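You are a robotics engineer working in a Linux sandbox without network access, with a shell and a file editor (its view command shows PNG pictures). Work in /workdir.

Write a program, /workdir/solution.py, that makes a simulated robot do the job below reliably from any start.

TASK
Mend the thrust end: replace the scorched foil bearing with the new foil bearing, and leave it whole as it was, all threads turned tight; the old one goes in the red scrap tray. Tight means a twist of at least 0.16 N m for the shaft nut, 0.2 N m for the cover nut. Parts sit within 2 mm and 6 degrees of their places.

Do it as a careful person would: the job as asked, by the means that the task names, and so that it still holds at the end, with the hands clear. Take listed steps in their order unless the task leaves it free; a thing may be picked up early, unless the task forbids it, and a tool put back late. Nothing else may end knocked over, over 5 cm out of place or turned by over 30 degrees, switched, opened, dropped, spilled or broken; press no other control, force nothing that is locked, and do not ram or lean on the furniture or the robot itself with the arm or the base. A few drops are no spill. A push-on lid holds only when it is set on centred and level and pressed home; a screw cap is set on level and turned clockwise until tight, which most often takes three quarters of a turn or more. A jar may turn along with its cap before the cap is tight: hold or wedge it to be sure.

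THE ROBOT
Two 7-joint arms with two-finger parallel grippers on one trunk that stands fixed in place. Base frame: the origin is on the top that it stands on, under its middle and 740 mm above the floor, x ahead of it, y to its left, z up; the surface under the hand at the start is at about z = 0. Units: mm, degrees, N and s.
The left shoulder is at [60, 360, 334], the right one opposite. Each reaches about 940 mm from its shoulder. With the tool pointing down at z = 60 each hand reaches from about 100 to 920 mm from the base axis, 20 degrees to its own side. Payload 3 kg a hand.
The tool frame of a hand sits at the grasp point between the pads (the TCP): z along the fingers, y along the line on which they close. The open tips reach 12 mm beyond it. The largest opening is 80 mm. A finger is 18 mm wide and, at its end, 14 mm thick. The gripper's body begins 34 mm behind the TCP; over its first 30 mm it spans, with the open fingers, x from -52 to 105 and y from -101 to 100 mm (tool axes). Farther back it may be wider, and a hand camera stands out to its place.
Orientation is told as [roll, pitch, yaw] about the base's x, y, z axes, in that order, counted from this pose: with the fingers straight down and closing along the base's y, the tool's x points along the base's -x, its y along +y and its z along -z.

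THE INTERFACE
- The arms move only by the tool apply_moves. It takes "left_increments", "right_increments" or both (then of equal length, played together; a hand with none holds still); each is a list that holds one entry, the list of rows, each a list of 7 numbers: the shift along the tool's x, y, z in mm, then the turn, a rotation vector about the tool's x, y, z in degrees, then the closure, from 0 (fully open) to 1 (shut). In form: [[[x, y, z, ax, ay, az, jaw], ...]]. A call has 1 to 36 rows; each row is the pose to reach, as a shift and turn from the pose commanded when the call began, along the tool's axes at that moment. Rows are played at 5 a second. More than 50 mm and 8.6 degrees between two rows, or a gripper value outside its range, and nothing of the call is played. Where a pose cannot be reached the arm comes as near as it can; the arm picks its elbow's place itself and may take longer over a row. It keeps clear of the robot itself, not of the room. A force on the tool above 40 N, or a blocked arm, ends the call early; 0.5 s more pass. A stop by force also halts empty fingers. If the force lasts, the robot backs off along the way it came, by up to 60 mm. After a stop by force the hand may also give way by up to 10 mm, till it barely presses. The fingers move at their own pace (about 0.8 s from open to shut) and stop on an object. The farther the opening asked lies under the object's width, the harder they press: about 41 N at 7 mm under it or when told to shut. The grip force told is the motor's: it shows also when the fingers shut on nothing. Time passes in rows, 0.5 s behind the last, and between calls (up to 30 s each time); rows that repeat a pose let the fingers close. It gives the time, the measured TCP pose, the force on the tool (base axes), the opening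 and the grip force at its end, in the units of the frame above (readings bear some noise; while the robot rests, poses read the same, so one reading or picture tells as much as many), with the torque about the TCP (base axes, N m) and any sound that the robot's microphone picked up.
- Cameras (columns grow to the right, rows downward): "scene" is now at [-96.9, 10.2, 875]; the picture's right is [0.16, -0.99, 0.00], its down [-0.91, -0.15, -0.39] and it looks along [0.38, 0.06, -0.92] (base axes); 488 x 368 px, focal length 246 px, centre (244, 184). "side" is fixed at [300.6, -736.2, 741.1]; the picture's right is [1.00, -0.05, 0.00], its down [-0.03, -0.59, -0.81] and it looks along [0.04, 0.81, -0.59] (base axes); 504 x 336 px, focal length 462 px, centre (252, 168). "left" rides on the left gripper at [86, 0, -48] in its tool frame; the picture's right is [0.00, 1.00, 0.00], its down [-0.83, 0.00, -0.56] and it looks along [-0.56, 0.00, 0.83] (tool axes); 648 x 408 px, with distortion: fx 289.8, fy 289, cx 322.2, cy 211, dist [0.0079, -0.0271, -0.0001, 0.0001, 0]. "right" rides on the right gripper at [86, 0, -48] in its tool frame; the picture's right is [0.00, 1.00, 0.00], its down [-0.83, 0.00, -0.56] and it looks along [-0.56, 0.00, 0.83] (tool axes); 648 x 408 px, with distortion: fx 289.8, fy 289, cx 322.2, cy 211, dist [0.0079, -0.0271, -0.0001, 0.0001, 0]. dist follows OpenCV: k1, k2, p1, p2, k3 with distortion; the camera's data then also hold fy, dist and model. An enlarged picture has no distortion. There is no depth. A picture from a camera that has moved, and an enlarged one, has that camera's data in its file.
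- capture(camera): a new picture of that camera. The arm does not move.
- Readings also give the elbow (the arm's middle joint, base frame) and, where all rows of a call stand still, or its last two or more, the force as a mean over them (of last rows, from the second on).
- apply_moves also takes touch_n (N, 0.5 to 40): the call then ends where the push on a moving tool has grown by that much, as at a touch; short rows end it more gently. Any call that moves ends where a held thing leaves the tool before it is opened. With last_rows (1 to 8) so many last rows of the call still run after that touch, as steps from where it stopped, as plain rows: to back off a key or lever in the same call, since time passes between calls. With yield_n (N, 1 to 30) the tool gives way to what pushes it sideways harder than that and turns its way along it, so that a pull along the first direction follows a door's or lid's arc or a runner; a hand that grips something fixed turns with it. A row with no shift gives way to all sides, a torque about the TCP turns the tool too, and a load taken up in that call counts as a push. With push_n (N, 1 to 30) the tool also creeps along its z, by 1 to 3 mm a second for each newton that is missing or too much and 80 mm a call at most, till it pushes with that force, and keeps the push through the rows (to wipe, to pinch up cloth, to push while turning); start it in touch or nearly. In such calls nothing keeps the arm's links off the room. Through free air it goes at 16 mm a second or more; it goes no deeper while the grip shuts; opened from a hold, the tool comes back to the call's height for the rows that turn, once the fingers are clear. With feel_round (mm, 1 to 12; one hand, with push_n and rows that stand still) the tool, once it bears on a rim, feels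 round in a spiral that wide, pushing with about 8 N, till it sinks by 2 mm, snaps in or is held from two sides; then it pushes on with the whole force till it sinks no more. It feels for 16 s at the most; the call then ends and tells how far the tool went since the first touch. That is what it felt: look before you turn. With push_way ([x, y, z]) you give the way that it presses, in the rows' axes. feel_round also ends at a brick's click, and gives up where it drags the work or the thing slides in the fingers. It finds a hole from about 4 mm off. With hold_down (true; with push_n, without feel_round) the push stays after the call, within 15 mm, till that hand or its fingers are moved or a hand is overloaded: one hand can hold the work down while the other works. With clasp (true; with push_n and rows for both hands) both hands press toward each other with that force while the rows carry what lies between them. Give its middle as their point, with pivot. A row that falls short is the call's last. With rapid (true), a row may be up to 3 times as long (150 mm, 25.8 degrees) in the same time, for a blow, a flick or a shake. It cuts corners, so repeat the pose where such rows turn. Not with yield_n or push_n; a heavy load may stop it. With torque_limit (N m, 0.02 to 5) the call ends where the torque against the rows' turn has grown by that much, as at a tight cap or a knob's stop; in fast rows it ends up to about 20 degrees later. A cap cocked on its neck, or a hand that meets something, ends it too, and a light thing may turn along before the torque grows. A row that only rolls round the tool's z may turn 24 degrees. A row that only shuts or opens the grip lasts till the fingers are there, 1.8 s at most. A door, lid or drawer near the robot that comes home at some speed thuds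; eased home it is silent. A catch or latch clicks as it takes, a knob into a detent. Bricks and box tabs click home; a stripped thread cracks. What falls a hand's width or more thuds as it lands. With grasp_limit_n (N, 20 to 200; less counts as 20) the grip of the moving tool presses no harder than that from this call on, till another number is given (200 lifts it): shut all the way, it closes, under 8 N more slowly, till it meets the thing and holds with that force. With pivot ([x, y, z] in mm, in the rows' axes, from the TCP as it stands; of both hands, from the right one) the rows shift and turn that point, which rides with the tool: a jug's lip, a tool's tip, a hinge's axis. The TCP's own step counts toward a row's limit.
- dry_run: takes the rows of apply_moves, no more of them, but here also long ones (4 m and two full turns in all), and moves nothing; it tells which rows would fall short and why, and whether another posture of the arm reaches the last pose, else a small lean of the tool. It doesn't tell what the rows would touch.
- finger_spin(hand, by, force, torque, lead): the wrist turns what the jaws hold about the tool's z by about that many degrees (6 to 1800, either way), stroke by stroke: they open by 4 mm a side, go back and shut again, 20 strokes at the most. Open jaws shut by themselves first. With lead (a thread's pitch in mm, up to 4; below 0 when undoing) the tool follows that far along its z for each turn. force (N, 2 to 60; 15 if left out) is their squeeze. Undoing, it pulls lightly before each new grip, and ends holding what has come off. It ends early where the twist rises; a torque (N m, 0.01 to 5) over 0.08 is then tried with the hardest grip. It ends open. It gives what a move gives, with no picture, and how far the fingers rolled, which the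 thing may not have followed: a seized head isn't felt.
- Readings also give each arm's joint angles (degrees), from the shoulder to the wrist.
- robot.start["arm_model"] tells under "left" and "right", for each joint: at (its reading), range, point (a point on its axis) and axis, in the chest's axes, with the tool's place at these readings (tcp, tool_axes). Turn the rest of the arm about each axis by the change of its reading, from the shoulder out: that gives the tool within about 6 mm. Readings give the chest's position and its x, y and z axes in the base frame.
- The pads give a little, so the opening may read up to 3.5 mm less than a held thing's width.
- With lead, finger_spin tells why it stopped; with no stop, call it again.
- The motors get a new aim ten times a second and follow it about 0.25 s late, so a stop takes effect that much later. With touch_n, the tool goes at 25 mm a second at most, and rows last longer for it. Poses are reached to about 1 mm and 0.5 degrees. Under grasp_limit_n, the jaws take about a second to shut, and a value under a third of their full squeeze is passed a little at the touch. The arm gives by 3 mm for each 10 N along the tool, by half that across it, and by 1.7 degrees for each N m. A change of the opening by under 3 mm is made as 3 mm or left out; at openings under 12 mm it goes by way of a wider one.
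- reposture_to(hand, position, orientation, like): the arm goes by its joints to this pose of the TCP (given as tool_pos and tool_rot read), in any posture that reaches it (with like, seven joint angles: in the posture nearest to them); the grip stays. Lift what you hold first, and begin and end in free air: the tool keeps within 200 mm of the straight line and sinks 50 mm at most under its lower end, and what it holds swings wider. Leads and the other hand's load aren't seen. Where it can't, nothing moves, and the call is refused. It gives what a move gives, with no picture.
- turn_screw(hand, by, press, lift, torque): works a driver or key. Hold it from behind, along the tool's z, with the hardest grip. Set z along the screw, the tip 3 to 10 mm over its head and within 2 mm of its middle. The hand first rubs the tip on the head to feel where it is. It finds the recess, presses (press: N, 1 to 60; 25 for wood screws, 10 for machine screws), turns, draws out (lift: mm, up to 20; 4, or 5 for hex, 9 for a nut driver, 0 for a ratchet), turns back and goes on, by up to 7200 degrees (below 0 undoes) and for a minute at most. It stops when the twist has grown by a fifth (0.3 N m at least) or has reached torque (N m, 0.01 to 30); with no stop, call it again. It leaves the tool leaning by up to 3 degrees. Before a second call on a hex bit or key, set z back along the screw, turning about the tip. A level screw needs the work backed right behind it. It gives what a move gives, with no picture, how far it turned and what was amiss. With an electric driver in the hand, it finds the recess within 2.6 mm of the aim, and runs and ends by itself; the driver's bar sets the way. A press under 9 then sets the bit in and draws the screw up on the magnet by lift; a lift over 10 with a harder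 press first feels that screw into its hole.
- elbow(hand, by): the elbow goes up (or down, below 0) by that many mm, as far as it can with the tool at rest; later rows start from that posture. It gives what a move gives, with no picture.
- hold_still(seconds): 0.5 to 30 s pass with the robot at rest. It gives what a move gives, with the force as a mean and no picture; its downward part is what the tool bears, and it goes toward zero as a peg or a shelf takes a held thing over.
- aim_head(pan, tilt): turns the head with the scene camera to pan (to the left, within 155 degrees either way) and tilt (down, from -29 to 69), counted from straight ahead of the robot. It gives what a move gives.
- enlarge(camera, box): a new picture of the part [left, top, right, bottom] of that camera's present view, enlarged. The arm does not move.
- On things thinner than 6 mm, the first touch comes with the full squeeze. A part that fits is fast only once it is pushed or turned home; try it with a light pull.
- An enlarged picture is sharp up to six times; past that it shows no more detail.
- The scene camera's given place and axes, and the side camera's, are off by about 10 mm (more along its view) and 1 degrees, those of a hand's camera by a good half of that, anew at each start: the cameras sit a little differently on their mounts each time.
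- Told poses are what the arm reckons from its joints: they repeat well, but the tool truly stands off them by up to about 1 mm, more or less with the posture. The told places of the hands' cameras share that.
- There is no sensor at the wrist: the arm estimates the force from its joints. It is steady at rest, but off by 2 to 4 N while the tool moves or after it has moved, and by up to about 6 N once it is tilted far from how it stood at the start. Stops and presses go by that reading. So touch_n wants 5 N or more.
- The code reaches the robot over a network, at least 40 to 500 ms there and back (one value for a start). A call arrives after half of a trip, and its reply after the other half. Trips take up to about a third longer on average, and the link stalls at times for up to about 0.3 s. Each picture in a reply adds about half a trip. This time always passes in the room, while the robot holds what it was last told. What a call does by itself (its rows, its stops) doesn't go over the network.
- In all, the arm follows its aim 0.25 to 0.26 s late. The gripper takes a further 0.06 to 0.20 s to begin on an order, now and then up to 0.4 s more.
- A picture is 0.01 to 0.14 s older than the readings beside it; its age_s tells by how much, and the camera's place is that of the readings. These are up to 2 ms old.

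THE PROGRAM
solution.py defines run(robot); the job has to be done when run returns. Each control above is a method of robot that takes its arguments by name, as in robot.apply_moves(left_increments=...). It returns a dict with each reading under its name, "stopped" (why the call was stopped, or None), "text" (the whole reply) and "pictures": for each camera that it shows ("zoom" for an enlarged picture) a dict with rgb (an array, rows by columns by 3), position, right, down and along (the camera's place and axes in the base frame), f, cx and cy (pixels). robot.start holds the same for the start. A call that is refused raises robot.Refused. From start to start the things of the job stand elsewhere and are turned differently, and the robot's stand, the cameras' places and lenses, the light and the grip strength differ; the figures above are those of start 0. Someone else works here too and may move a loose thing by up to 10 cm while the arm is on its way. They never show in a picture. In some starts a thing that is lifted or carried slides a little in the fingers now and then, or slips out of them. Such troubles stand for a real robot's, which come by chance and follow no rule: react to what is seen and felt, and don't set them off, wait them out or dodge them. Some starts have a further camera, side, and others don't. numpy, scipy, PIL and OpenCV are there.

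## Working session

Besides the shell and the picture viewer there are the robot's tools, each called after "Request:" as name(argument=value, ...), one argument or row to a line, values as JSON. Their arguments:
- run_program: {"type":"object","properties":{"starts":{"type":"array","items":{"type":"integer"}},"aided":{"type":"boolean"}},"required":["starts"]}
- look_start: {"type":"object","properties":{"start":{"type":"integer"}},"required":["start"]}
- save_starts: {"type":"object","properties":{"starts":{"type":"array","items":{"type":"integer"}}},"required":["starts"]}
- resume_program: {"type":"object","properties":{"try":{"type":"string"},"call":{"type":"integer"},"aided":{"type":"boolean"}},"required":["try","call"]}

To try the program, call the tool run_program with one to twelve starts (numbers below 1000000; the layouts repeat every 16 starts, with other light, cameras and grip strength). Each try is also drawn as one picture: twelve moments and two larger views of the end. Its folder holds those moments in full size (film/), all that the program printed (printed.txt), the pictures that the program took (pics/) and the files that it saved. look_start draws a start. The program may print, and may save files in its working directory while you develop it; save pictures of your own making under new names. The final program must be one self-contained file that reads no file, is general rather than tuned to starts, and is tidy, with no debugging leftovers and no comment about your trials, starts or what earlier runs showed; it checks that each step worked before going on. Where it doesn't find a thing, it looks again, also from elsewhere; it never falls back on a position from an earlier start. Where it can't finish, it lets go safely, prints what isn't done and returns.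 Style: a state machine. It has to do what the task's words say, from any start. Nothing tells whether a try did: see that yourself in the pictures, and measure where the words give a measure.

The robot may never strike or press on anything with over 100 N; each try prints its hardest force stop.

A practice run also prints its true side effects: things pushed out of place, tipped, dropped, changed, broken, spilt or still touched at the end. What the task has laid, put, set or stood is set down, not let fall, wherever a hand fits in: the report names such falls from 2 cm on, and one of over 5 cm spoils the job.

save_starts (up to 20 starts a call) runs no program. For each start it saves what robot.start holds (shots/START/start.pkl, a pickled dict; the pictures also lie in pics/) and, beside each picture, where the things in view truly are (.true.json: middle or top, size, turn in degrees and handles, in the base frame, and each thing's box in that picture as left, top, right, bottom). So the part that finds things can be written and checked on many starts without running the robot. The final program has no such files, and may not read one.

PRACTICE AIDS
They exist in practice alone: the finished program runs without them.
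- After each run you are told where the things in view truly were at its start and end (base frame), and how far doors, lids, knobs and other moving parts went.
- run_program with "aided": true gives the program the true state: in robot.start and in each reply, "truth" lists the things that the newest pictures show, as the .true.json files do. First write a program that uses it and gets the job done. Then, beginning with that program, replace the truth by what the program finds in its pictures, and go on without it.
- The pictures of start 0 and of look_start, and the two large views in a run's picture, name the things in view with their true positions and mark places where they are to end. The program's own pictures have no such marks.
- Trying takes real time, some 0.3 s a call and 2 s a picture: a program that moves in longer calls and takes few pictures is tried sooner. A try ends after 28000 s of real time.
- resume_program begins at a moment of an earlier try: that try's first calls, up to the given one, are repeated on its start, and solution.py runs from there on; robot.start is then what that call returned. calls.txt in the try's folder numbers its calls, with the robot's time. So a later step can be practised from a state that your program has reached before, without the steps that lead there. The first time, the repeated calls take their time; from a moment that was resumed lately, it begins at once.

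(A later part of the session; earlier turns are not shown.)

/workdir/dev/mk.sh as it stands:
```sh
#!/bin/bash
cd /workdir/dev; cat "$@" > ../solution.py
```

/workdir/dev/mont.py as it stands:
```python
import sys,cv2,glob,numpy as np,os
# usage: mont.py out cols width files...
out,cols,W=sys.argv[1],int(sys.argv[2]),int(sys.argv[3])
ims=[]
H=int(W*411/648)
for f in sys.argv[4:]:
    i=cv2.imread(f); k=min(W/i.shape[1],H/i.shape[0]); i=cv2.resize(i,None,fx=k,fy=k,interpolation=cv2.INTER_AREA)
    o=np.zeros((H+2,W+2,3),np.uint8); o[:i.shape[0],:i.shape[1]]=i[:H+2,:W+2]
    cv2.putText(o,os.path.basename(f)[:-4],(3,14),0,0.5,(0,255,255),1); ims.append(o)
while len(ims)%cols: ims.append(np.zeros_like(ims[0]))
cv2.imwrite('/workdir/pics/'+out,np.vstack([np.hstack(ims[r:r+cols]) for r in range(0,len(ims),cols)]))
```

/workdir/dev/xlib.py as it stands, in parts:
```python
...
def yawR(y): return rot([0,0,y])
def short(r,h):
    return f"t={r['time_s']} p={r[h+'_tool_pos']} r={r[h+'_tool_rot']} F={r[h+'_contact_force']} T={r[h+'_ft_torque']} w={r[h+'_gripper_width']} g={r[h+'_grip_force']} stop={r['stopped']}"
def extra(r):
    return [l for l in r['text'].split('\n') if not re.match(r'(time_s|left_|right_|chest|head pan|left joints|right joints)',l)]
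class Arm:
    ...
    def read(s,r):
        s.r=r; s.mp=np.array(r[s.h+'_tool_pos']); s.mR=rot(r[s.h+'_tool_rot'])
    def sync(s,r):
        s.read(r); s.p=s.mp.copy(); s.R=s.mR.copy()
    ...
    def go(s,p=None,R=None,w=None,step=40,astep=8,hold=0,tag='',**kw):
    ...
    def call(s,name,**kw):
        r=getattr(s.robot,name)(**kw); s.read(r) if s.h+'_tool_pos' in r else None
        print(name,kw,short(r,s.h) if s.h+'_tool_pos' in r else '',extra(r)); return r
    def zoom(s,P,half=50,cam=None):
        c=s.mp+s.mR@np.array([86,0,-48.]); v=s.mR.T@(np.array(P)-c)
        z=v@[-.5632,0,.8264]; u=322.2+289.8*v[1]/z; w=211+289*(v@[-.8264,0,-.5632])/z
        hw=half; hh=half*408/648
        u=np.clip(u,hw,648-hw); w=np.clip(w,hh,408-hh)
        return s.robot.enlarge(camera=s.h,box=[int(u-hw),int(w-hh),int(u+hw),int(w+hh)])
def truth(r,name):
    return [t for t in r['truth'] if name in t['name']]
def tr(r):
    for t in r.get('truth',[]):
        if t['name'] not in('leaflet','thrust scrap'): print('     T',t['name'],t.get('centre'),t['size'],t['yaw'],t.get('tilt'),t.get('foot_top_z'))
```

View /workdir/pics/a.png

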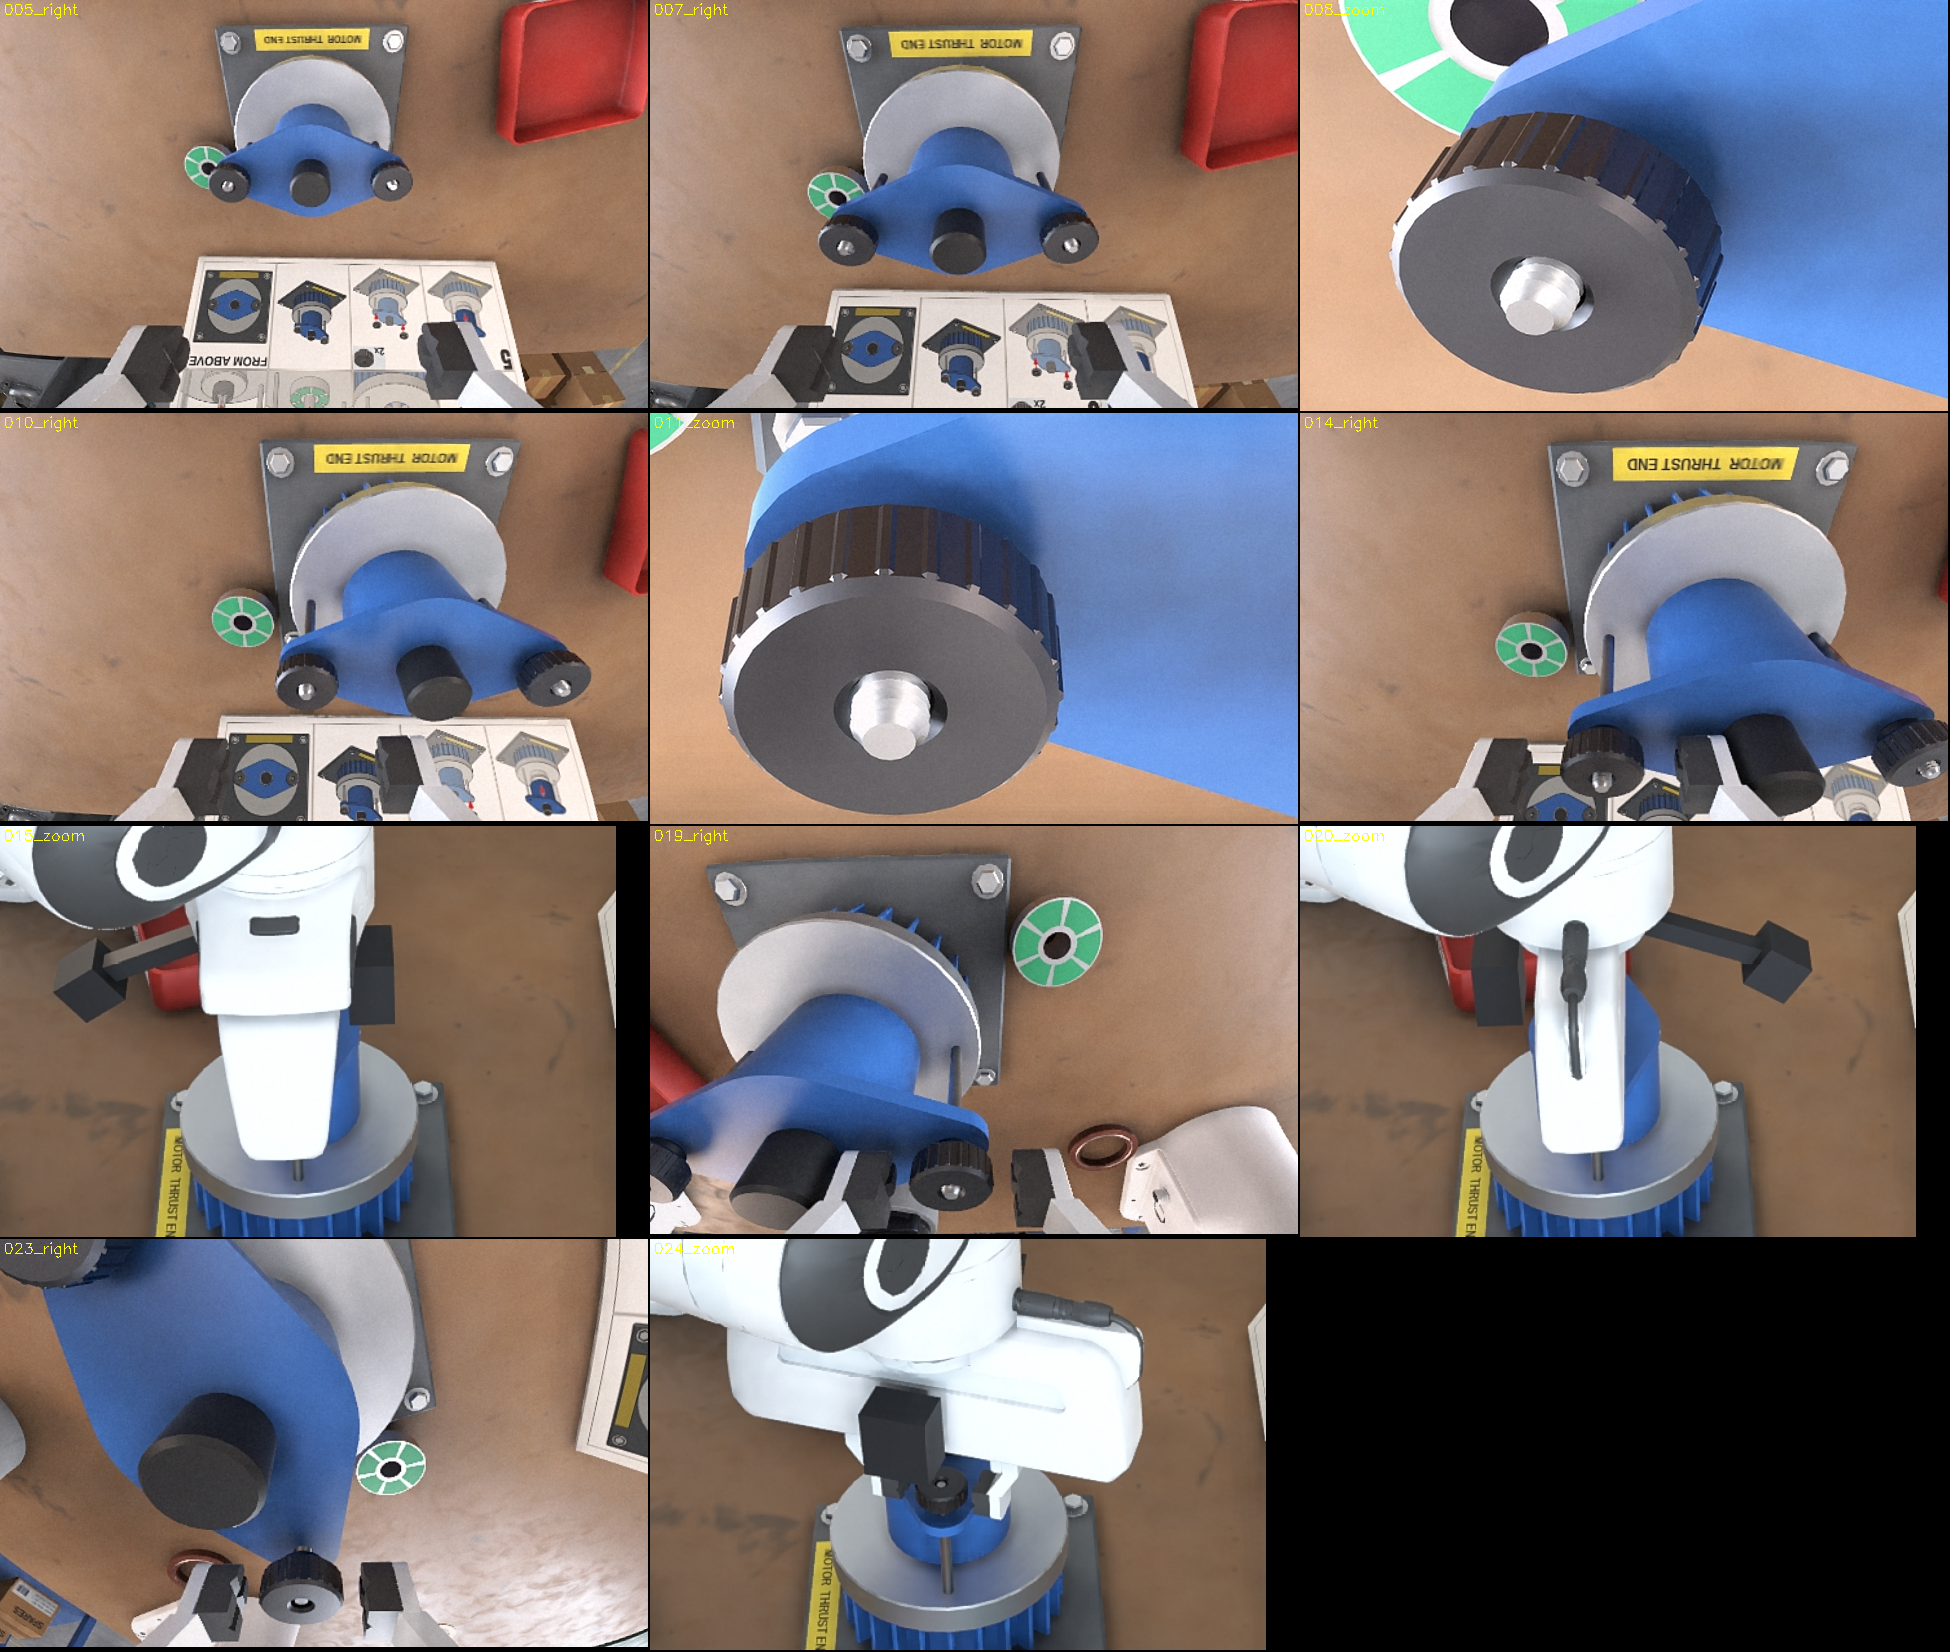

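```bash
cd /workdir/dev; cat ../runs/004_start0/calls.txt | tail -8; cat > e2.py <<'E'
import time
def run(robot):
    a=Arm(robot,'right')
    for i in range(6):
        t=time.time()
        r=a.call('finger_spin',hand='right',by=-1800,lead=-1.0); print([ (t['centre'],t['yaw']) for t in truth(r,'cover nut')], time.time()-t)
        robot.capture(camera='right')
        if r['right_gripper_width']<30: break
    a.sync(r); a.jaw=1
    a.go(a.p+[0,0,20],step=5)
    r=robot.capture(camera='right'); tr(r)
    a.zoom(a.p,70)
    a.zoom([260,-83,140],70)
E
./mk.sh xlib.py e2.py
```

```text
13 10.7 s enlarge
14 13.1 s apply_moves
15 64.5 s finger_spin
16 64.6 s capture
17 64.7 s enlarge
18 139.4 s finger_spin
19 139.5 s capture
20 139.6 s enlarge
```

Request:
resume_program(
  try="004_start0",
  call=20,
  aided=true,
)

```text
start 0: the program ran to its end; ended at 200 s after 6 calls; force stops 1, the hardest at 70 N; side effects: thrust nut1 is still touched; picture: runs/005_start0/film.png
truly, at the start (base frame, mm): new foil bearing middle [301.0, -140.0, 15.0], turned 56.0 degrees; thrust cover middle [260.0, -30.0, 110.0], turned -90.0 degrees; cover nut middle [260.0, 23.0, 135.0], turned -90.0 degrees; cover nut middle [260.0, -83.0, 135.0], turned -90.0 degrees; thrust scrap top [205.0, 213.0, 4.0], turned -76.0 degrees; leaflet middle [552.0, 11.0, 133.0], turned -92.0 degrees
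truly, at the end (base frame, mm): new foil bearing middle [301.0, -140.0, 15.0], turned 56.0 degrees; thrust cover middle [260.0, -30.0, 110.0], turned -90.0 degrees; cover nut middle [260.0, 23.0, 135.0], turned -90.0 degrees; cover nut middle [260.0, -83.0, 167.0], turned 147.0 degrees; thrust scrap top [205.0, 213.0, 4.0], turned -76.0 degrees; size fifty lip seal middle [75.0, -230.0, 5.0], turned -79.0 degrees; leaflet middle [552.0, 11.0, 133.0], turned -92.0 degrees; red scrap tray middle [205.0, 213.0, 18.0], turned -76.0 degrees; size forty-five shim middle [295.0, -490.0, 1.0], turned 81.0 degrees
finger_spin {'hand': 'right', 'by': -1800, 'lead': -1.0} t=198.1 p=[259.6, -83.4, 154.9] r=[0.4, 0.3, -109.2] F=[0.4, 1.2, -2.1] T=[-0.26, 0.0, -0.05] w=25.2 g=20.3 stop=it has come off its thread and is still held ['stops so far: 1, the hardest at 70 N', 'fingers rolled: -720.0', 'strokes: 5', 'stopped: it has come off its thread and is still held']
[([260.0, 23.0, 135.0], -90.0), ([260.0, -83.0, 147.0], 147.0)] 65.20578217506409
 go right [259.6 -83.4 174.9] t=199.6 p=[259.5, -83.4, 175.3] r=[0.4, 0.3, -109.2] F=[0.8, 1.3, -0.4] T=[-0.14, 0.11, -0.05] w=24.8 g=24.6 stop=None ['stops so far: 1, the hardest at 70 N']
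     T new foil bearing [301.0, -140.0, 15.0] [50.0, 50.0, 30.0] 56.0 0 [0.0, 30.0]
     T thrust cover [260.0, -30.0, 110.0] [132.0, 70.0, 80.0] -90.0 0 [70.0, 150.0]
     T cover nut [260.0, 23.0, 135.0] [26.0, 26.0, 15.0] -90.0 0 [128.0, 143.0]
     T cover nut [260.0, -83.0, 167.0] [26.0, 26.0, 15.0] 147.0 1 [159.0, 175.0]
     T size fifty lip seal [75.0, -230.0, 5.0] [72.0, 72.0, 9.0] -79.0 0 [0.0, 9.0]
     T red scrap tray [205.0, 213.0, 18.0] [130.0, 120.0, 35.0] -76.0 0 [0.0, 35.0]
     T size forty-five shim [295.0, -490.0, 1.0] [63.0, 63.0, 2.0] 81.0 0 [0.0, 2.0]
```

```bash
cd /workdir; python3 dev/mont.py a.png 2 648 $(ls runs/005_start0/pics/*.png | grep -v 000_)
```

```text
(no output)
```

View /workdir/pics/a.png

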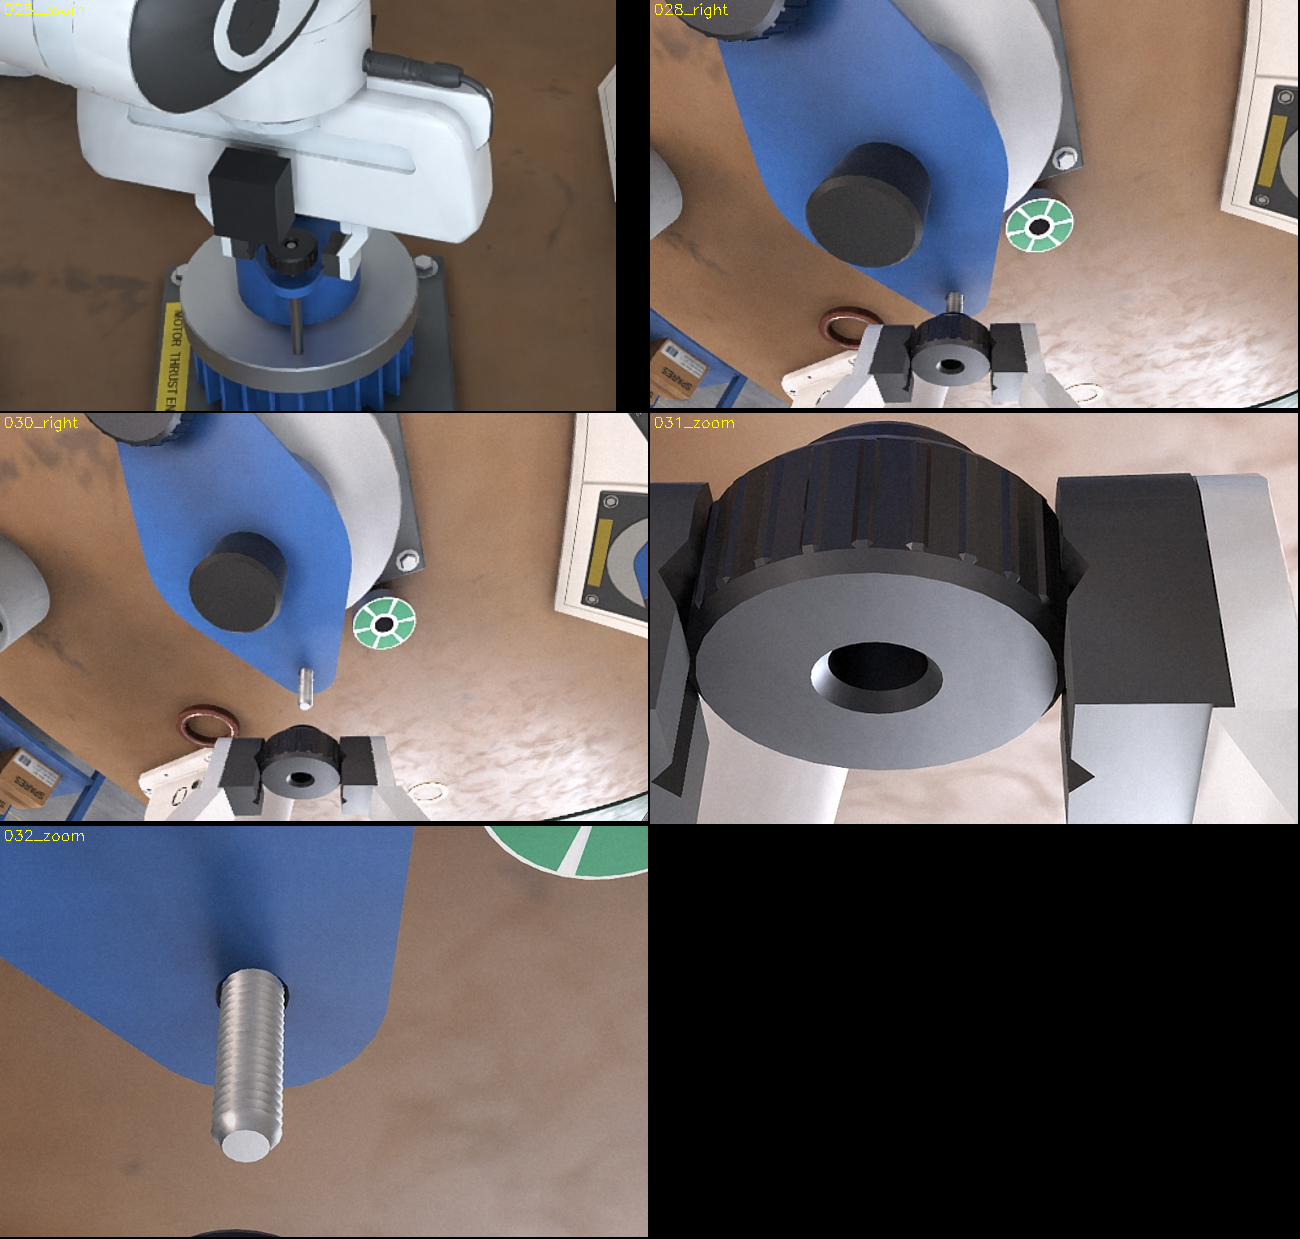

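```bash
cd /workdir/dev; cat ../runs/005_start0/calls.txt | tail -8; cat >> xlib.py <<'E'
def turn(a,deg,dz=0,step=24,w=None,tag='',hold=0,**kw):
    """roll about the tool z by deg (positive = clockwise seen from above)"""
    if w is not None: a.jaw=1-w/80
    n=int(np.ceil(abs(deg)/step))
    rows=[[0,0,dz*k/n,0,0,deg*k/n,a.jaw] for k in range(1,n+1)]; rows+=[rows[-1]]*hold
    r=a.robot.apply_moves(**{a.h+'_increments':[rows]},**kw)
    if r['stopped'] or 'push_n' in kw: a.sync(r)
    else: a.read(r); a.p=a.p+a.R[:,2]*dz; a.R=a.R@Rot.from_rotvec([0,0,deg],degrees=True).as_matrix()
    print(tag,'turn',deg,short(r,a.h),r[a.h+'_joint angles'][6],extra(r)); return r
def allow(a):
    return a.r.get(a.h+" joints allow a turn about the tool's z of")
E
cat > e3.py <<'E'
import time
def run(robot):
    a=Arm(robot,'right',jaw=1)
    a.go([260,-83,220])
    a.go([260,-230,220],yawR(0))
    a.go([260,-230,30])
    r=a.go([260,-230,8],touch_n=6,step=4); tr(r)
    r=a.go(w=40,hold=1)
    a.go([260,-230,100]); r=robot.capture(camera='right'); tr(r)
    a.go([260,-230,200])
    a.go([260,23,200],w=35)
    print(allow(a))
    lo,hi=sorted(allow(a))
    turn(a,hi-15)
    a.go([260,23,150]);  r=a.go([260,23,142.5],touch_n=8,step=4)
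    span=hi-lo-30
    for i in range(12):
        t=time.time()
        a.go(w=0,grasp_limit_n=40 if i==0 else 20)
        r=turn(a,-span,dz=-span/360); print([ (t['centre'],t['yaw']) for t in truth(r,'cover nut')], time.time()-t)
        if i>=6:
            p=a.p.copy()
            r=a.go(p+[0,0,5],touch_n=6,step=2,tag='pull')
            if not r['stopped']: break
            a.go(p)
        a.go(w=34)
        r=turn(a,span)
    a.go(a.p+[0,0,25],step=5)
    a.go([260,23,220])
    n=(0-a.r['right_tool_rot'][2]); print(allow(a),n)
    lo,hi=sorted(allow(a)); turn(a,(lo+hi)/2)
    a.go([210,-230,220],yawR(0))
    a.go([210,-230,30])
    r=a.go([210,-230,8],touch_n=6,step=4); tr(r)
    r=a.go(w=40,hold=1)
    a.go([210,-230,200])
    a.go([260,-30,200],w=50); r=robot.capture(camera='right'); tr(r)
    a.go([260,-30,160]);  r=a.go([260,-30,143],touch_n=8,step=4)
    a.go(w=0,grasp_limit_n=40)
    a.go([260,-30,148],step=2,hold=2);
    r=a.go([260,-30,180],step=4,hold=2); tr(r)
    r=a.go([260,-30,250],step=10,hold=2); r=robot.capture(camera='right'); tr(r)
    robot.enlarge(camera='side',box=[150,130,280,260])
    a.go([380,-250,250]); r=robot.capture(camera='right'); tr(r)
    a.go([380,-250,90])
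    r=a.go([380,-250,60],touch_n=6,step=4); tr(r)
    r=a.go(w=50,hold=1)
    a.go([380,-250,220]);
    a.go([260,-30,220]); r=robot.capture(camera='right'); tr(r)
    a.go([260,-30,165]); r=robot.capture(camera='right'); a.zoom([260,-30,100],110)
    robot.enlarge(camera='side',box=[170,190,260,260])
E
./mk.sh xlib.py e3.py
```

```text
19 139.5 s capture
20 139.6 s enlarge
21 198.1 s finger_spin
22 198.2 s capture
23 199.6 s apply_moves
24 199.7 s capture
25 199.7 s enlarge
26 199.8 s enlarge
```

Request:
resume_program(
  try="005_start0",
  call=26,
  aided=true,
)

```text
start 0: the program ran to its end; ended at 321 s after 69 calls; force stops 0; side effects: none; picture: runs/006_start0/film.png
truly, at the start (base frame, mm): new foil bearing middle [301.0, -140.0, 15.0], turned 56.0 degrees; thrust cover middle [260.0, -30.0, 110.0], turned -90.0 degrees; cover nut middle [260.0, 23.0, 135.0], turned -90.0 degrees; cover nut middle [260.0, -83.0, 135.0], turned -90.0 degrees; thrust scrap top [205.0, 213.0, 4.0], turned -76.0 degrees; leaflet middle [552.0, 11.0, 133.0], turned -92.0 degrees
truly, at the end (base frame, mm): 
0.02] w=50.0 g=0.1 stop=None ['stops so far: 1, the hardest at 70 N']
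 go right [260. -30. 160.] t=300.4 p=[367.9, -71.7, 365.9] r=[-0.1, -0.4, -52.9] F=[0.3, 0.8, -0.7] T=[-0.2, 0.14, 0.17] w=50.0 g=0.0 stop=None ['stops so far: 1, the hardest at 70 N']
 go right [260. -30. 143.] t=301.9 p=[367.4, -71.6, 348.7] r=[-0.1, -0.4, -52.9] F=[2.0, 0.4, 1.1] T=[-0.23, 0.25, 0.1] w=50.0 g=0.1 stop=None ['stops so far: 1, the hardest at 70 N']
 go right [260. -30. 143.] t=303.1 p=[367.4, -71.6, 348.7] r=[-0.1, -0.4, -52.9] F=[2.1, 0.4, 1.1] T=[-0.24, 0.26, 0.1] w=0.0 g=29.4 stop=None ['stops so far: 1, the hardest at 70 N']
 go right [260. -30. 148.] t=304.6 p=[367.8, -71.8, 353.4] r=[-0.1, -0.4, -52.9] F=[1.4, 0.6, -0.8] T=[-0.27, 0.25, 0.01] w=0.0 g=29.3 stop=None ['stops so far: 1, the hardest at 70 N']
 go right [260. -30. 180.] t=307.2 p=[367.4, -72.0, 385.5] r=[-0.1, -0.4, -52.9] F=[0.8, 0.1, 0.5] T=[-0.08, 0.16, -0.05] w=0.0 g=29.2 stop=None ['stops so far: 1, the hardest at 70 N']
 go right [260. -30. 250.] t=309.6 p=[367.1, -71.5, 455.7] r=[-0.1, -0.4, -52.9] F=[-0.1, 0.0, 0.2] T=[-0.12, 0.03, -0.06] w=0.0 g=29.2 stop=None ['stops so far: 1, the hardest at 70 N']
 go right [ 380. -250.  250.] t=311.7 p=[264.5, -300.2, 455.3] r=[0.2, -0.3, -52.9] F=[1.5, -0.6, 0.2] T=[0.05, 0.15, -0.07] w=0.0 g=29.7 stop=None ['stops so far: 1, the hardest at 70 N']
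 go right [ 380. -250.   90.] t=313.2 p=[264.4, -300.7, 296.6] r=[-0.1, -0.4, -52.9] F=[0.7, 0.5, -0.1] T=[-0.19, 0.26, 0.04] w=0.0 g=29.4 stop=None ['stops so far: 1, the hardest at 70 N']
 go right [ 380. -250.   60.] t=315.3 p=[264.9, -300.9, 266.2] r=[0.0, -0.2, -52.8] F=[2.6, -0.2, -0.4] T=[-0.05, 0.35, 0.03] w=0.0 g=29.7 stop=None ['stops so far: 1, the hardest at 70 N']
 go right [ 380. -250.   60.] t=316.7 p=[264.9, -300.9, 266.2] r=[0.0, -0.2, -52.8] F=[2.7, -0.2, -0.5] T=[-0.05, 0.35, 0.04] w=50.3 g=0.1 stop=None ['stops so far: 1, the hardest at 70 N']
 go right [ 380. -250.  220.] t=318.1 p=[264.1, -300.6, 426.5] r=[0.1, -0.2, -52.8] F=[1.3, -0.3, -0.5] T=[-0.07, 0.24, 0.0] w=50.3 g=0.0 stop=None ['stops so far: 1, the hardest at 70 N']
 go right [260. -30. 220.] t=320.0 p=[366.8, -71.8, 425.2] r=[-0.2, -0.2, -52.9] F=[1.5, 1.1, 0.4] T=[-0.23, 0.1, 0.07] w=50.3 g=0.1 stop=None ['stops so far: 1, the hardest at 70 N']
 go right [260. -30. 165.] t=321.1 p=[367.5, -71.7, 370.1] r=[0.0, -0.1, -52.9] F=[0.0, -0.2, -0.3] T=[-0.11, 0.09, 0.05] w=50.3 g=0.1 stop=None ['stops so far: 1, the hardest at 70 N']
```

```bash
cd /workdir; cat runs/006_start0/printed.txt | sed "s/'stops so far: 1, the hardest at 70 N'//" | grep -v -E "lip seal|shim|tray" | cut -c1-230
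```

```text
 go right [260. -83. 220.] t=200.8 p=[259.8, -82.7, 220.4] r=[0.4, 0.2, -109.2] F=[1.0, -1.1, -0.6] T=[-0.01, 0.2, 0.03] w=24.8 g=24.5 stop=None []
 go right [ 260. -230.  220.] t=203.2 p=[260.1, -158.3, 220.4] r=[-0.1, -0.1, -52.0] F=[0.2, 0.6, 0.7] T=[-0.12, 0.08, -0.02] w=24.8 g=24.4 stop=None ['right hand out of reach, approached as far as the arm can: row 8 (row 8: joint
 go right [ 260. -230.   30.] t=204.0 p=[260.3, -158.6, 213.8] r=[0.0, 0.0, -52.1] F=[2.2, 0.4, -0.7] T=[-0.07, 0.27, 0.05] w=24.8 g=24.3 stop=None ["right hand out of reach, approached as far as the arm can: row 1 (row 1: the arm
 go right [ 260. -230.    8.] t=204.9 p=[260.2, -158.5, 212.6] r=[-0.1, 0.0, -52.1] F=[2.1, 1.1, -1.0] T=[-0.13, 0.29, 0.03] w=24.8 g=24.0 stop=None ["right hand out of reach, approached as far as the arm can: row 2 (row 2: the ar
     T new foil bearing [301.0, -140.0, 15.0] [50.0, 50.0, 30.0] 56.0 0 [0.0, 30.0]
     T thrust cover [260.0, -30.0, 110.0] [132.0, 70.0, 80.0] -90.0 0 [70.0, 150.0]
     T cover nut [260.0, 23.0, 135.0] [26.0, 26.0, 15.0] -90.0 0 [128.0, 143.0]
     T cover nut [260.0, -158.0, 204.0] [26.0, 26.0, 15.0] -156.0 1 [197.0, 212.0]
 go right [ 260. -230.    8.] t=206.1 p=[260.2, -158.5, 212.6] r=[-0.1, 0.0, -52.1] F=[2.1, 1.2, -0.6] T=[-0.15, 0.3, 0.03] w=39.8 g=0.1 stop=None ['heard: thud', ]
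 go right [ 260. -230.  100.] t=207.2 p=[259.6, -158.6, 305.3] r=[0.2, 0.0, -52.1] F=[0.9, -0.6, -0.6] T=[0.03, 0.16, -0.06] w=39.8 g=0.0 stop=None []
 go right [ 260. -230.  200.] t=208.5 p=[259.7, -158.3, 405.0] r=[0.2, 0.0, -52.1] F=[0.9, 0.9, 0.4] T=[-0.23, 0.11, -0.11] w=39.8 g=0.1 stop=None []
 go right [260.  23. 200.] t=210.4 p=[409.4, -39.3, 406.1] r=[0.1, -0.2, -52.6] F=[1.0, 1.1, -0.5] T=[-0.24, 0.13, 0.03] w=35.0 g=0.2 stop=None ['right hand out of reach, approached as far as the arm can: row 6 (row 6: joint 2, 7 
[360.0, 0.0]
 turn 345.0 t=214.0 p=[409.5, -39.5, 405.6] r=[-0.2, -0.1, -38.2] F=[0.3, -0.7, 1.3] T=[-0.01, 0.09, -0.07] w=35.0 g=0.2 stop=None 99.0 []
 go right [260.  23. 150.] t=214.9 p=[409.8, -40.3, 355.6] r=[-0.2, -0.1, -37.6] F=[1.0, 0.1, -1.4] T=[-0.12, 0.08, 0.05] w=35.0 g=0.1 stop=None []
 go right [260.   23.  142.5] t=216.1 p=[410.0, -40.2, 347.7] r=[-0.2, -0.1, -37.7] F=[2.2, 0.5, -0.6] T=[-0.08, 0.22, 0.1] w=35.0 g=0.0 stop=None []
 go right [260.   23.  142.5] t=217.2 p=[410.0, -40.2, 347.8] r=[-0.2, -0.1, -37.7] F=[2.2, 0.7, -0.6] T=[-0.1, 0.22, 0.1] w=0.0 g=31.8 stop=None []
 turn -330.0 t=220.6 p=[409.9, -40.0, 349.3] r=[0.1, -0.2, -67.5] F=[0.6, 0.5, 0.6] T=[-0.09, 0.04, 0.06] w=0.0 g=31.8 stop=None -200.4 []
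[] 3.1174564361572266
 go right [260.    23.   143.42] t=221.7 p=[409.8, -40.0, 349.2] r=[0.1, -0.2, -67.7] F=[0.5, 0.1, 0.7] T=[-0.1, 0.05, 0.08] w=34.0 g=0.1 stop=None []
 turn 330.0 t=225.1 p=[409.9, -40.1, 349.0] r=[-0.1, -0.3, -38.5] F=[1.5, -0.7, -0.6] T=[0.02, 0.23, -0.02] w=34.0 g=0.0 stop=None 99.4 []
 go right [260.    23.   143.42] t=227.0 p=[410.1, -40.3, 348.9] r=[-0.1, -0.3, -37.8] F=[2.0, -0.3, -0.3] T=[-0.07, 0.27, -0.02] w=0.0 g=23.8 stop=None []
 turn -330.0 t=230.4 p=[409.4, -40.1, 350.1] r=[0.0, -0.1, -67.2] F=[1.2, -0.3, 2.1] T=[-0.04, 0.13, 0.0] w=0.0 g=23.6 stop=None -200.6 []
[] 3.581672191619873
 go right [260.    23.   144.33] t=231.6 p=[409.3, -40.1, 350.1] r=[0.0, -0.1, -67.9] F=[1.0, -0.2, 2.4] T=[-0.04, 0.08, 0.03] w=34.0 g=0.0 stop=None []
 turn 330.0 t=234.9 p=[409.8, -39.8, 350.1] r=[-0.1, -0.1, -38.2] F=[0.6, -1.1, 1.5] T=[0.07, 0.09, 0.04] w=34.0 g=0.0 stop=None 99.3 []
 go right [260.    23.   144.33] t=236.9 p=[409.8, -39.8, 350.0] r=[-0.1, 0.0, -37.7] F=[0.1, -1.0, 1.2] T=[0.09, 0.04, 0.07] w=0.0 g=25.1 stop=None []
 turn -330.0 t=240.3 p=[410.2, -40.0, 350.7] r=[0.2, -0.1, -67.3] F=[0.8, -0.7, -1.0] T=[0.01, 0.06, -0.04] w=0.0 g=23.8 stop=None -200.5 []
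[] 3.9812424182891846
 go right [260.    23.   145.25] t=241.5 p=[409.1, -40.2, 350.7] r=[0.2, -0.1, -67.9] F=[0.2, 0.3, -0.8] T=[-0.06, -0.01, 0.0] w=34.0 g=0.0 stop=None []
 turn 330.0 t=244.9 p=[409.8, -39.9, 350.4] r=[-0.2, -0.2, -38.2] F=[2.1, -0.7, 0.8] T=[-0.09, 0.14, -0.02] w=34.0 g=0.2 stop=None 99.5 []
 go right [260.    23.   145.25] t=247.0 p=[409.4, -40.2, 350.2] r=[-0.2, -0.2, -37.6] F=[1.6, 0.1, 0.9] T=[-0.14, 0.16, -0.07] w=0.0 g=23.8 stop=None []
 turn -330.0 t=250.4 p=[409.4, -40.1, 351.4] r=[-0.1, -0.1, -67.4] F=[1.2, 1.0, 1.9] T=[-0.24, 0.24, -0.05] w=0.0 g=24.0 stop=None -200.2 []
[] 3.7497968673706055
 go right [260.    23.   146.17] t=251.6 p=[409.1, -39.9, 351.9] r=[-0.1, -0.4, -67.9] F=[1.2, 1.5, 2.0] T=[-0.21, 0.25, -0.05] w=34.0 g=0.0 stop=None []
 turn 330.0 t=254.9 p=[409.6, -39.7, 351.7] r=[0.0, -0.2, -38.1] F=[0.7, 0.9, -0.7] T=[-0.13, 0.15, -0.02] w=34.0 g=0.1 stop=None 99.8 []
 go right [260.    23.   146.17] t=256.9 p=[409.3, -39.6, 351.4] r=[0.0, -0.2, -38.0] F=[0.3, 0.1, -0.7] T=[-0.06, 0.13, -0.04] w=0.0 g=24.0 stop=None []
 turn -330.0 t=260.2 p=[409.7, -40.3, 352.8] r=[-0.1, -0.3, -67.5] F=[1.1, 0.5, 1.0] T=[-0.06, 0.18, 0.04] w=0.0 g=24.2 stop=None -200.0 []
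[] 3.599179744720459
 go right [260.    23.   147.08] t=261.4 p=[409.7, -40.2, 352.7] r=[-0.1, -0.3, -67.6] F=[1.4, 0.0, 0.3] T=[0.01, 0.22, 0.0] w=34.0 g=0.0 stop=None []
 turn 330.0 t=264.8 p=[409.6, -39.8, 352.2] r=[-0.1, -0.1, -38.2] F=[-0.3, -1.2, -1.2] T=[-0.06, 0.11, 0.04] w=34.0 g=0.1 stop=None 100.1 []
 go right [260.    23.   147.08] t=266.9 p=[409.5, -39.7, 352.4] r=[-0.1, -0.1, -37.8] F=[0.0, -0.9, -0.9] T=[-0.07, 0.12, 0.08] w=0.0 g=0.4 stop=None []
 turn -330.0 t=270.3 p=[410.0, -40.1, 353.6] r=[0.1, -0.2, -67.2] F=[2.9, 0.4, 1.6] T=[-0.18, 0.33, 0.0] w=0.0 g=1.2 stop=None -200.2 []
[] 4.131181240081787
 go right [260.  23. 148.] t=271.4 p=[409.9, -40.1, 353.5] r=[0.1, -0.3, -67.9] F=[2.5, 0.2, 2.0] T=[-0.14, 0.28, -0.04] w=34.0 g=0.1 stop=None []
 turn 330.0 t=274.8 p=[410.0, -39.8, 353.5] r=[-0.2, -0.1, -38.2] F=[1.0, 1.0, 0.1] T=[-0.32, 0.07, -0.01] w=34.0 g=0.0 stop=None 100.3 []
 go right [260.  23. 148.] t=277.0 p=[410.1, -39.8, 353.4] r=[-0.1, -0.1, -37.7] F=[1.2, 0.5, 0.4] T=[-0.28, 0.11, -0.01] w=0.0 g=1.0 stop=None []
 turn -330.0 t=280.3 p=[409.7, -39.8, 354.1] r=[0.2, 0.0, -67.3] F=[1.8, -0.7, -1.5] T=[-0.02, 0.2, -0.06] w=0.0 g=1.1 stop=None -200.0 []
[] 3.6740124225616455
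pull go right [260.    23.   153.92] t=281.5 p=[409.5, -40.0, 359.5] r=[0.2, 0.0, -67.8] F=[0.7, -0.9, 0.3] T=[-0.02, 0.15, -0.09] w=0.0 g=1.0 stop=None []
 go right [260.    23.   178.92] t=283.0 p=[409.5, -40.2, 384.8] r=[0.2, 0.0, -67.8] F=[0.0, 0.3, 0.2] T=[-0.1, 0.11, -0.08] w=0.0 g=1.0 stop=None []
 go right [260.  23. 220.] t=284.0 p=[409.7, -39.6, 425.7] r=[0.2, 0.0, -67.8] F=[-0.6, -0.3, -1.0] T=[-0.09, 0.01, -0.03] w=0.0 g=0.4 stop=None []
[360.0, -10.0] 67.8
 turn 175.0 t=286.2 p=[410.0, -39.5, 425.2] r=[0.1, 0.0, 116.7] F=[-0.2, 0.5, 0.7] T=[-0.12, 0.12, 0.01] w=0.0 g=0.7 stop=None -40.7 []
 go right [ 210. -230.  220.] t=291.1 p=[177.9, -153.3, 425.2] r=[-0.2, -0.3, -52.8] F=[3.0, 0.4, 0.7] T=[-0.05, 0.38, -0.07] w=0.0 g=0.5 stop=None []
 go right [ 210. -230.   30.] t=293.1 p=[178.1, -153.7, 235.1] r=[-0.1, -0.5, -52.9] F=[0.0, -1.0, 0.3] T=[-0.09, 0.01, 0.09] w=0.0 g=1.0 stop=None []
 go right [ 210. -230.    8.] t=294.9 p=[178.8, -153.2, 213.6] r=[-0.1, -0.4, -52.9] F=[0.2, -0.2, 1.1] T=[-0.08, 0.0, 0.09] w=0.0 g=0.7 stop=None []
 go right [ 210. -230.    8.] t=296.2 p=[178.8, -153.2, 213.6] r=[-0.1, -0.4, -52.9] F=[0.3, -0.1, 1.1] T=[-0.1, 0.01, 0.09] w=40.1 g=0.1 stop=None []
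 go right [ 210. -230.  200.] t=297.8 p=[177.9, -153.0, 406.0] r=[0.0, -0.4, -52.9] F=[1.6, -0.6, -0.3] T=[0.07, 0.29, -0.11] w=40.1 g=0.1 stop=None []
 go right [260. -30. 200.] t=299.5 p=[367.7, -72.4, 405.7] r=[-0.3, -0.4, -52.9] F=[-0.4, 0.3, 0.0] T=[-0.17, -0.07, 0.02] w=50.0 g=0.1 stop=None []
 go right [260. -30. 160.] t=300.4 p=[367.9, -71.7, 365.9] r=[-0.1, -0.4, -52.9] F=[0.3, 0.8, -0.7] T=[-0.2, 0.14, 0.17] w=50.0 g=0.0 stop=None []
 go right [260. -30. 143.] t=301.9 p=[367.4, -71.6, 348.7] r=[-0.1, -0.4, -52.9] F=[2.0, 0.4, 1.1] T=[-0.23, 0.25, 0.1] w=50.0 g=0.1 stop=None []
 go right [260. -30. 143.] t=303.1 p=[367.4, -71.6, 348.7] r=[-0.1, -0.4, -52.9] F=[2.1, 0.4, 1.1] T=[-0.24, 0.26, 0.1] w=0.0 g=29.4 stop=None []
 go right [260. -30. 148.] t=304.6 p=[367.8, -71.8, 353.4] r=[-0.1, -0.4, -52.9] F=[1.4, 0.6, -0.8] T=[-0.27, 0.25, 0.01] w=0.0 g=29.3 stop=None []
 go right [260. -30. 180.] t=307.2 p=[367.4, -72.0, 385.5] r=[-0.1, -0.4, -52.9] F=[0.8, 0.1, 0.5] T=[-0.08, 0.16, -0.05] w=0.0 g=29.2 stop=None []
 go right [260. -30. 250.] t=309.6 p=[367.1, -71.5, 455.7] r=[-0.1, -0.4, -52.9] F=[-0.1, 0.0, 0.2] T=[-0.12, 0.03, -0.06] w=0.0 g=29.2 stop=None []
 go right [ 380. -250.  250.] t=311.7 p=[264.5, -300.2, 455.3] r=[0.2, -0.3, -52.9] F=[1.5, -0.6, 0.2] T=[0.05, 0.15, -0.07] w=0.0 g=29.7 stop=None []
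 go right [ 380. -250.   90.] t=313.2 p=[264.4, -300.7, 296.6] r=[-0.1, -0.4, -52.9] F=[0.7, 0.5, -0.1] T=[-0.19, 0.26, 0.04] w=0.0 g=29.4 stop=None []
 go right [ 380. -250.   60.] t=315.3 p=[264.9, -300.9, 266.2] r=[0.0, -0.2, -52.8] F=[2.6, -0.2, -0.4] T=[-0.05, 0.35, 0.03] w=0.0 g=29.7 stop=None []
 go right [ 380. -250.   60.] t=316.7 p=[264.9, -300.9, 266.2] r=[0.0, -0.2, -52.8] F=[2.7, -0.2, -0.5] T=[-0.05, 0.35, 0.04] w=50.3 g=0.1 stop=None []
 go right [ 380. -250.  220.] t=318.1 p=[264.1, -300.6, 426.5] r=[0.1, -0.2, -52.8] F=[1.3, -0.3, -0.5] T=[-0.07, 0.24, 0.0] w=50.3 g=0.0 stop=None []
 go right [260. -30. 220.] t=320.0 p=[366.8, -71.8, 425.2] r=[-0.2, -0.2, -52.9] F=[1.5, 1.1, 0.4] T=[-0.23, 0.1, 0.07] w=50.3 g=0.1 stop=None []
 go right [260. -30. 165.] t=321.1 p=[367.5, -71.7, 370.1] r=[0.0, -0.1, -52.9] F=[0.0, -0.2, -0.3] T=[-0.11, 0.09, 0.05] w=50.3 g=0.1 stop=None []
```

```bash
cd /workdir/dev; cat > xlib.py <<'E'
import numpy as np, cv2, pickle, re, time
from scipy.spatial.transform import Rotation as Rot
np.set_printoptions(precision=2,suppress=True,linewidth=150)
R0=np.diag([-1.,1.,-1.])
def rot(rpy): return Rot.from_euler('xyz',rpy,degrees=True).as_matrix()@R0
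def yawR(y): return rot([0,0,y])
def short(r,h):
    return f"t={r['time_s']} p={r[h+'_tool_pos']} r={r[h+'_tool_rot']} F={r[h+'_contact_force']} Tz={r[h+'_ft_torque'][2]} w={r[h+'_gripper_width']} g={r[h+'_grip_force']}".replace(', ',' ')
def extra(r):
    return [l[:150] for l in r['text'].split('\n') if not re.match(r'(time_s|left_|right_|chest|head pan|left joints|right joints|stops so far)',l)] or ''
class Arm:
    def __init__(s,robot,h,jaw=None):
        s.robot,s.h=robot,h; s.sg=1 if h=='right' else -1
        s.sync(robot.start); s.v=True
        s.jaw=1-robot.start[h+'_gripper_width']/80 if jaw is None else jaw
        s.jaw=min(1,max(0,s.jaw))
    def read(s,r):
        s.r=r; s.mp=np.array(r[s.h+'_tool_pos']); s.mR=rot(r[s.h+'_tool_rot']); s.q=r[s.h+'_joint angles']
    def sync(s,r):
        s.read(r); s.p=s.mp.copy(); s.R=s.mR.copy()
        y=r[s.h+'_tool_rot'][2]; g=s.az(s.p)-s.sg*s.q[6]; s.yaw=y+360*round((g-y)/360)
    def az(s,p): return np.degrees(np.arctan2(p[1]+360*s.sg,p[0]-60))
    def mid(s,p): return s.az(p)+45*s.sg
    def go(s,p=None,yaw=None,w=None,step=40,astep=8,hold=0,tag='',v=None,**kw):
        p=s.p if p is None else np.array(p,float); yaw=s.yaw if yaw is None else yaw
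        if w is not None: s.jaw=1-w/80
        n=int(max(1,np.ceil(np.linalg.norm(p-s.p)/step),np.ceil(abs(yaw-s.yaw)/astep)))
        rows=[]
        for k in range(1,n+1):
            R=yawR(s.yaw+(yaw-s.yaw)*k/n)
            rows.append([*map(float,s.R.T@(p-s.p)*k/n),*map(float,Rot.from_matrix(s.R.T@R).as_rotvec(degrees=True)),float(s.jaw)])
        rows+= [rows[-1]]*hold
        r=s.robot.apply_moves(**{s.h+'_increments':[rows]},**kw)
        if r['stopped'] or 'push_n' in kw or 'yield_n' in kw: s.sync(r)
        else: s.read(r); s.p,s.R,s.yaw=p,yawR(yaw),yaw
        if (s.v if v is None else v) or extra(r): print(tag,'go',p,short(r,s.h),extra(r))
        if 'out of reach' in r['text']: raise RuntimeError(r['text'])
        return r
    def mv(s,*a,**k): return s.go(*a,v=False,**k)
    def turn(a,deg,dz=0,step=24,w=None,tag='',hold=0,v=True,**kw):
        """roll about the tool z by deg (positive = clockwise seen from above)"""
        if w is not None: a.jaw=1-w/80
        n=int(np.ceil(abs(deg)/step))
        rows=[[0,0,dz*k/n,0,0,deg*k/n,a.jaw] for k in range(1,n+1)]; rows+=[rows[-1]]*hold
        r=a.robot.apply_moves(**{a.h+'_increments':[rows]},**kw)
        if r['stopped'] or 'push_n' in kw: a.sync(r)
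        else: a.read(r); a.p=a.p+a.R[:,2]*dz; a.R=a.R@Rot.from_rotvec([0,0,deg],degrees=True).as_matrix(); a.yaw-=deg
        if v or extra(r): print(tag,'turn',deg,short(r,a.h),'q7',a.q[6],extra(r))
        if 'out of reach' in r['text']: raise RuntimeError(r['text'])
        return r
    def call(s,name,**kw):
        r=getattr(s.robot,name)(**kw); s.sync(r) if s.h+'_tool_pos' in r else None
        print(name,kw,short(r,s.h) if s.h+'_tool_pos' in r else '',extra(r)); return r
    def zoom(s,P,half=50,cam=None):
        c=s.mp+s.mR@np.array([86,0,-48.]); v=s.mR.T@(np.array(P)-c)
        z=v@[-.5632,0,.8264]; u=322.2+289.8*v[1]/z; w=211+289*(v@[-.8264,0,-.5632])/z
        hw=half; hh=half*408/648
        u=np.clip(u,hw,648-hw); w=np.clip(w,hh,408-hh)
        return s.robot.enlarge(camera=s.h,box=[int(u-hw),int(w-hh),int(u+hw),int(w+hh)])
def truth(r,name):
    return [t for t in r['truth'] if name in t['name']]
def tr(r,*names):
    for t in r.get('truth',[]):
        if (any(n in t['name'] for n in names) if names else not any(n in t['name'] for n in('leaflet','scrap','seal','shim'))): print('     T',t['name'],t.get('centre'),t['size'],t['yaw'],t.get('tilt'),t.get('foot_top_z'))
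E
cat > e3.py <<'E'
def run(robot):
    a=Arm(robot,'right',jaw=1)
    a.mv([260,-83,220])
    a.mv([380,-200,220],60)
    a.mv([380,-200,30])
    r=a.go([380,-200,8],touch_n=6,step=4); tr(r,'nut')
    r=a.go(w=40,hold=1)
    a.mv([380,-200,100]); r=robot.capture(camera='right'); tr(r,'nut')
    a.mv([380,-200,200])
    a.mv([260,23,200],-20,w=35)
    a.turn(109-a.q[6])
    a.mv([260,23,150]);  r=a.go([260,23,142.5],touch_n=8,step=4)
    span=305
    for i in range(12):
        a.go(w=0,grasp_limit_n=40 if i==0 else 20,v=i<2)
        r=a.turn(-span,dz=-span/360); print([ (t['centre'],t['yaw']) for t in truth(r,'cover nut')][0])
        if i>=5:
            p=a.p.copy()
            r=a.go(p+[0,0,5],touch_n=6,step=2,tag='pull')
            if not r['stopped']: break
            a.mv(p)
        a.mv(w=34)
        r=a.turn(span,v=False)
    a.go(a.p+[0,0,25],step=5)
    a.mv([260,23,220])
    a.turn(a.yaw-60)
    a.mv([330,-230,220],60)
    a.mv([330,-230,30])
    r=a.go([330,-230,8],touch_n=6,step=4); tr(r,'nut')
    r=a.mv(w=40,hold=1)
    a.mv([330,-230,200])
    a.mv([260,-30,200],90,w=50); r=robot.capture(camera='right'); tr(r)
    a.mv([260,-30,160]);  r=a.go([260,-30,143],touch_n=8,step=4)
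    a.go(w=0,grasp_limit_n=40)
    a.go([260,-30,148],step=2,hold=2);
    r=a.go([260,-30,180],step=4,hold=2); tr(r,'thrust cover')
    r=a.go([260,-30,250],step=10,hold=2); r=robot.capture(camera='right'); tr(r)
    robot.enlarge(camera='side',box=[150,130,280,260])
    a.mv([380,-350,250],90); r=robot.capture(camera='right')
    a.mv([380,-350,90])
    r=a.go([380,-350,60],touch_n=6,step=4); tr(r,'thrust cover')
    r=a.mv(w=50,hold=1)
    a.mv([380,-350,220]);
    a.mv([260,-30,220],0); r=robot.capture(camera='right'); tr(r)
    a.mv([260,-30,165]); r=robot.capture(camera='right'); a.zoom([260,-30,100],110)
    robot.enlarge(camera='side',box=[170,190,260,260])
E
./mk.sh xlib.py e3.py
```

```text
(no output)
```

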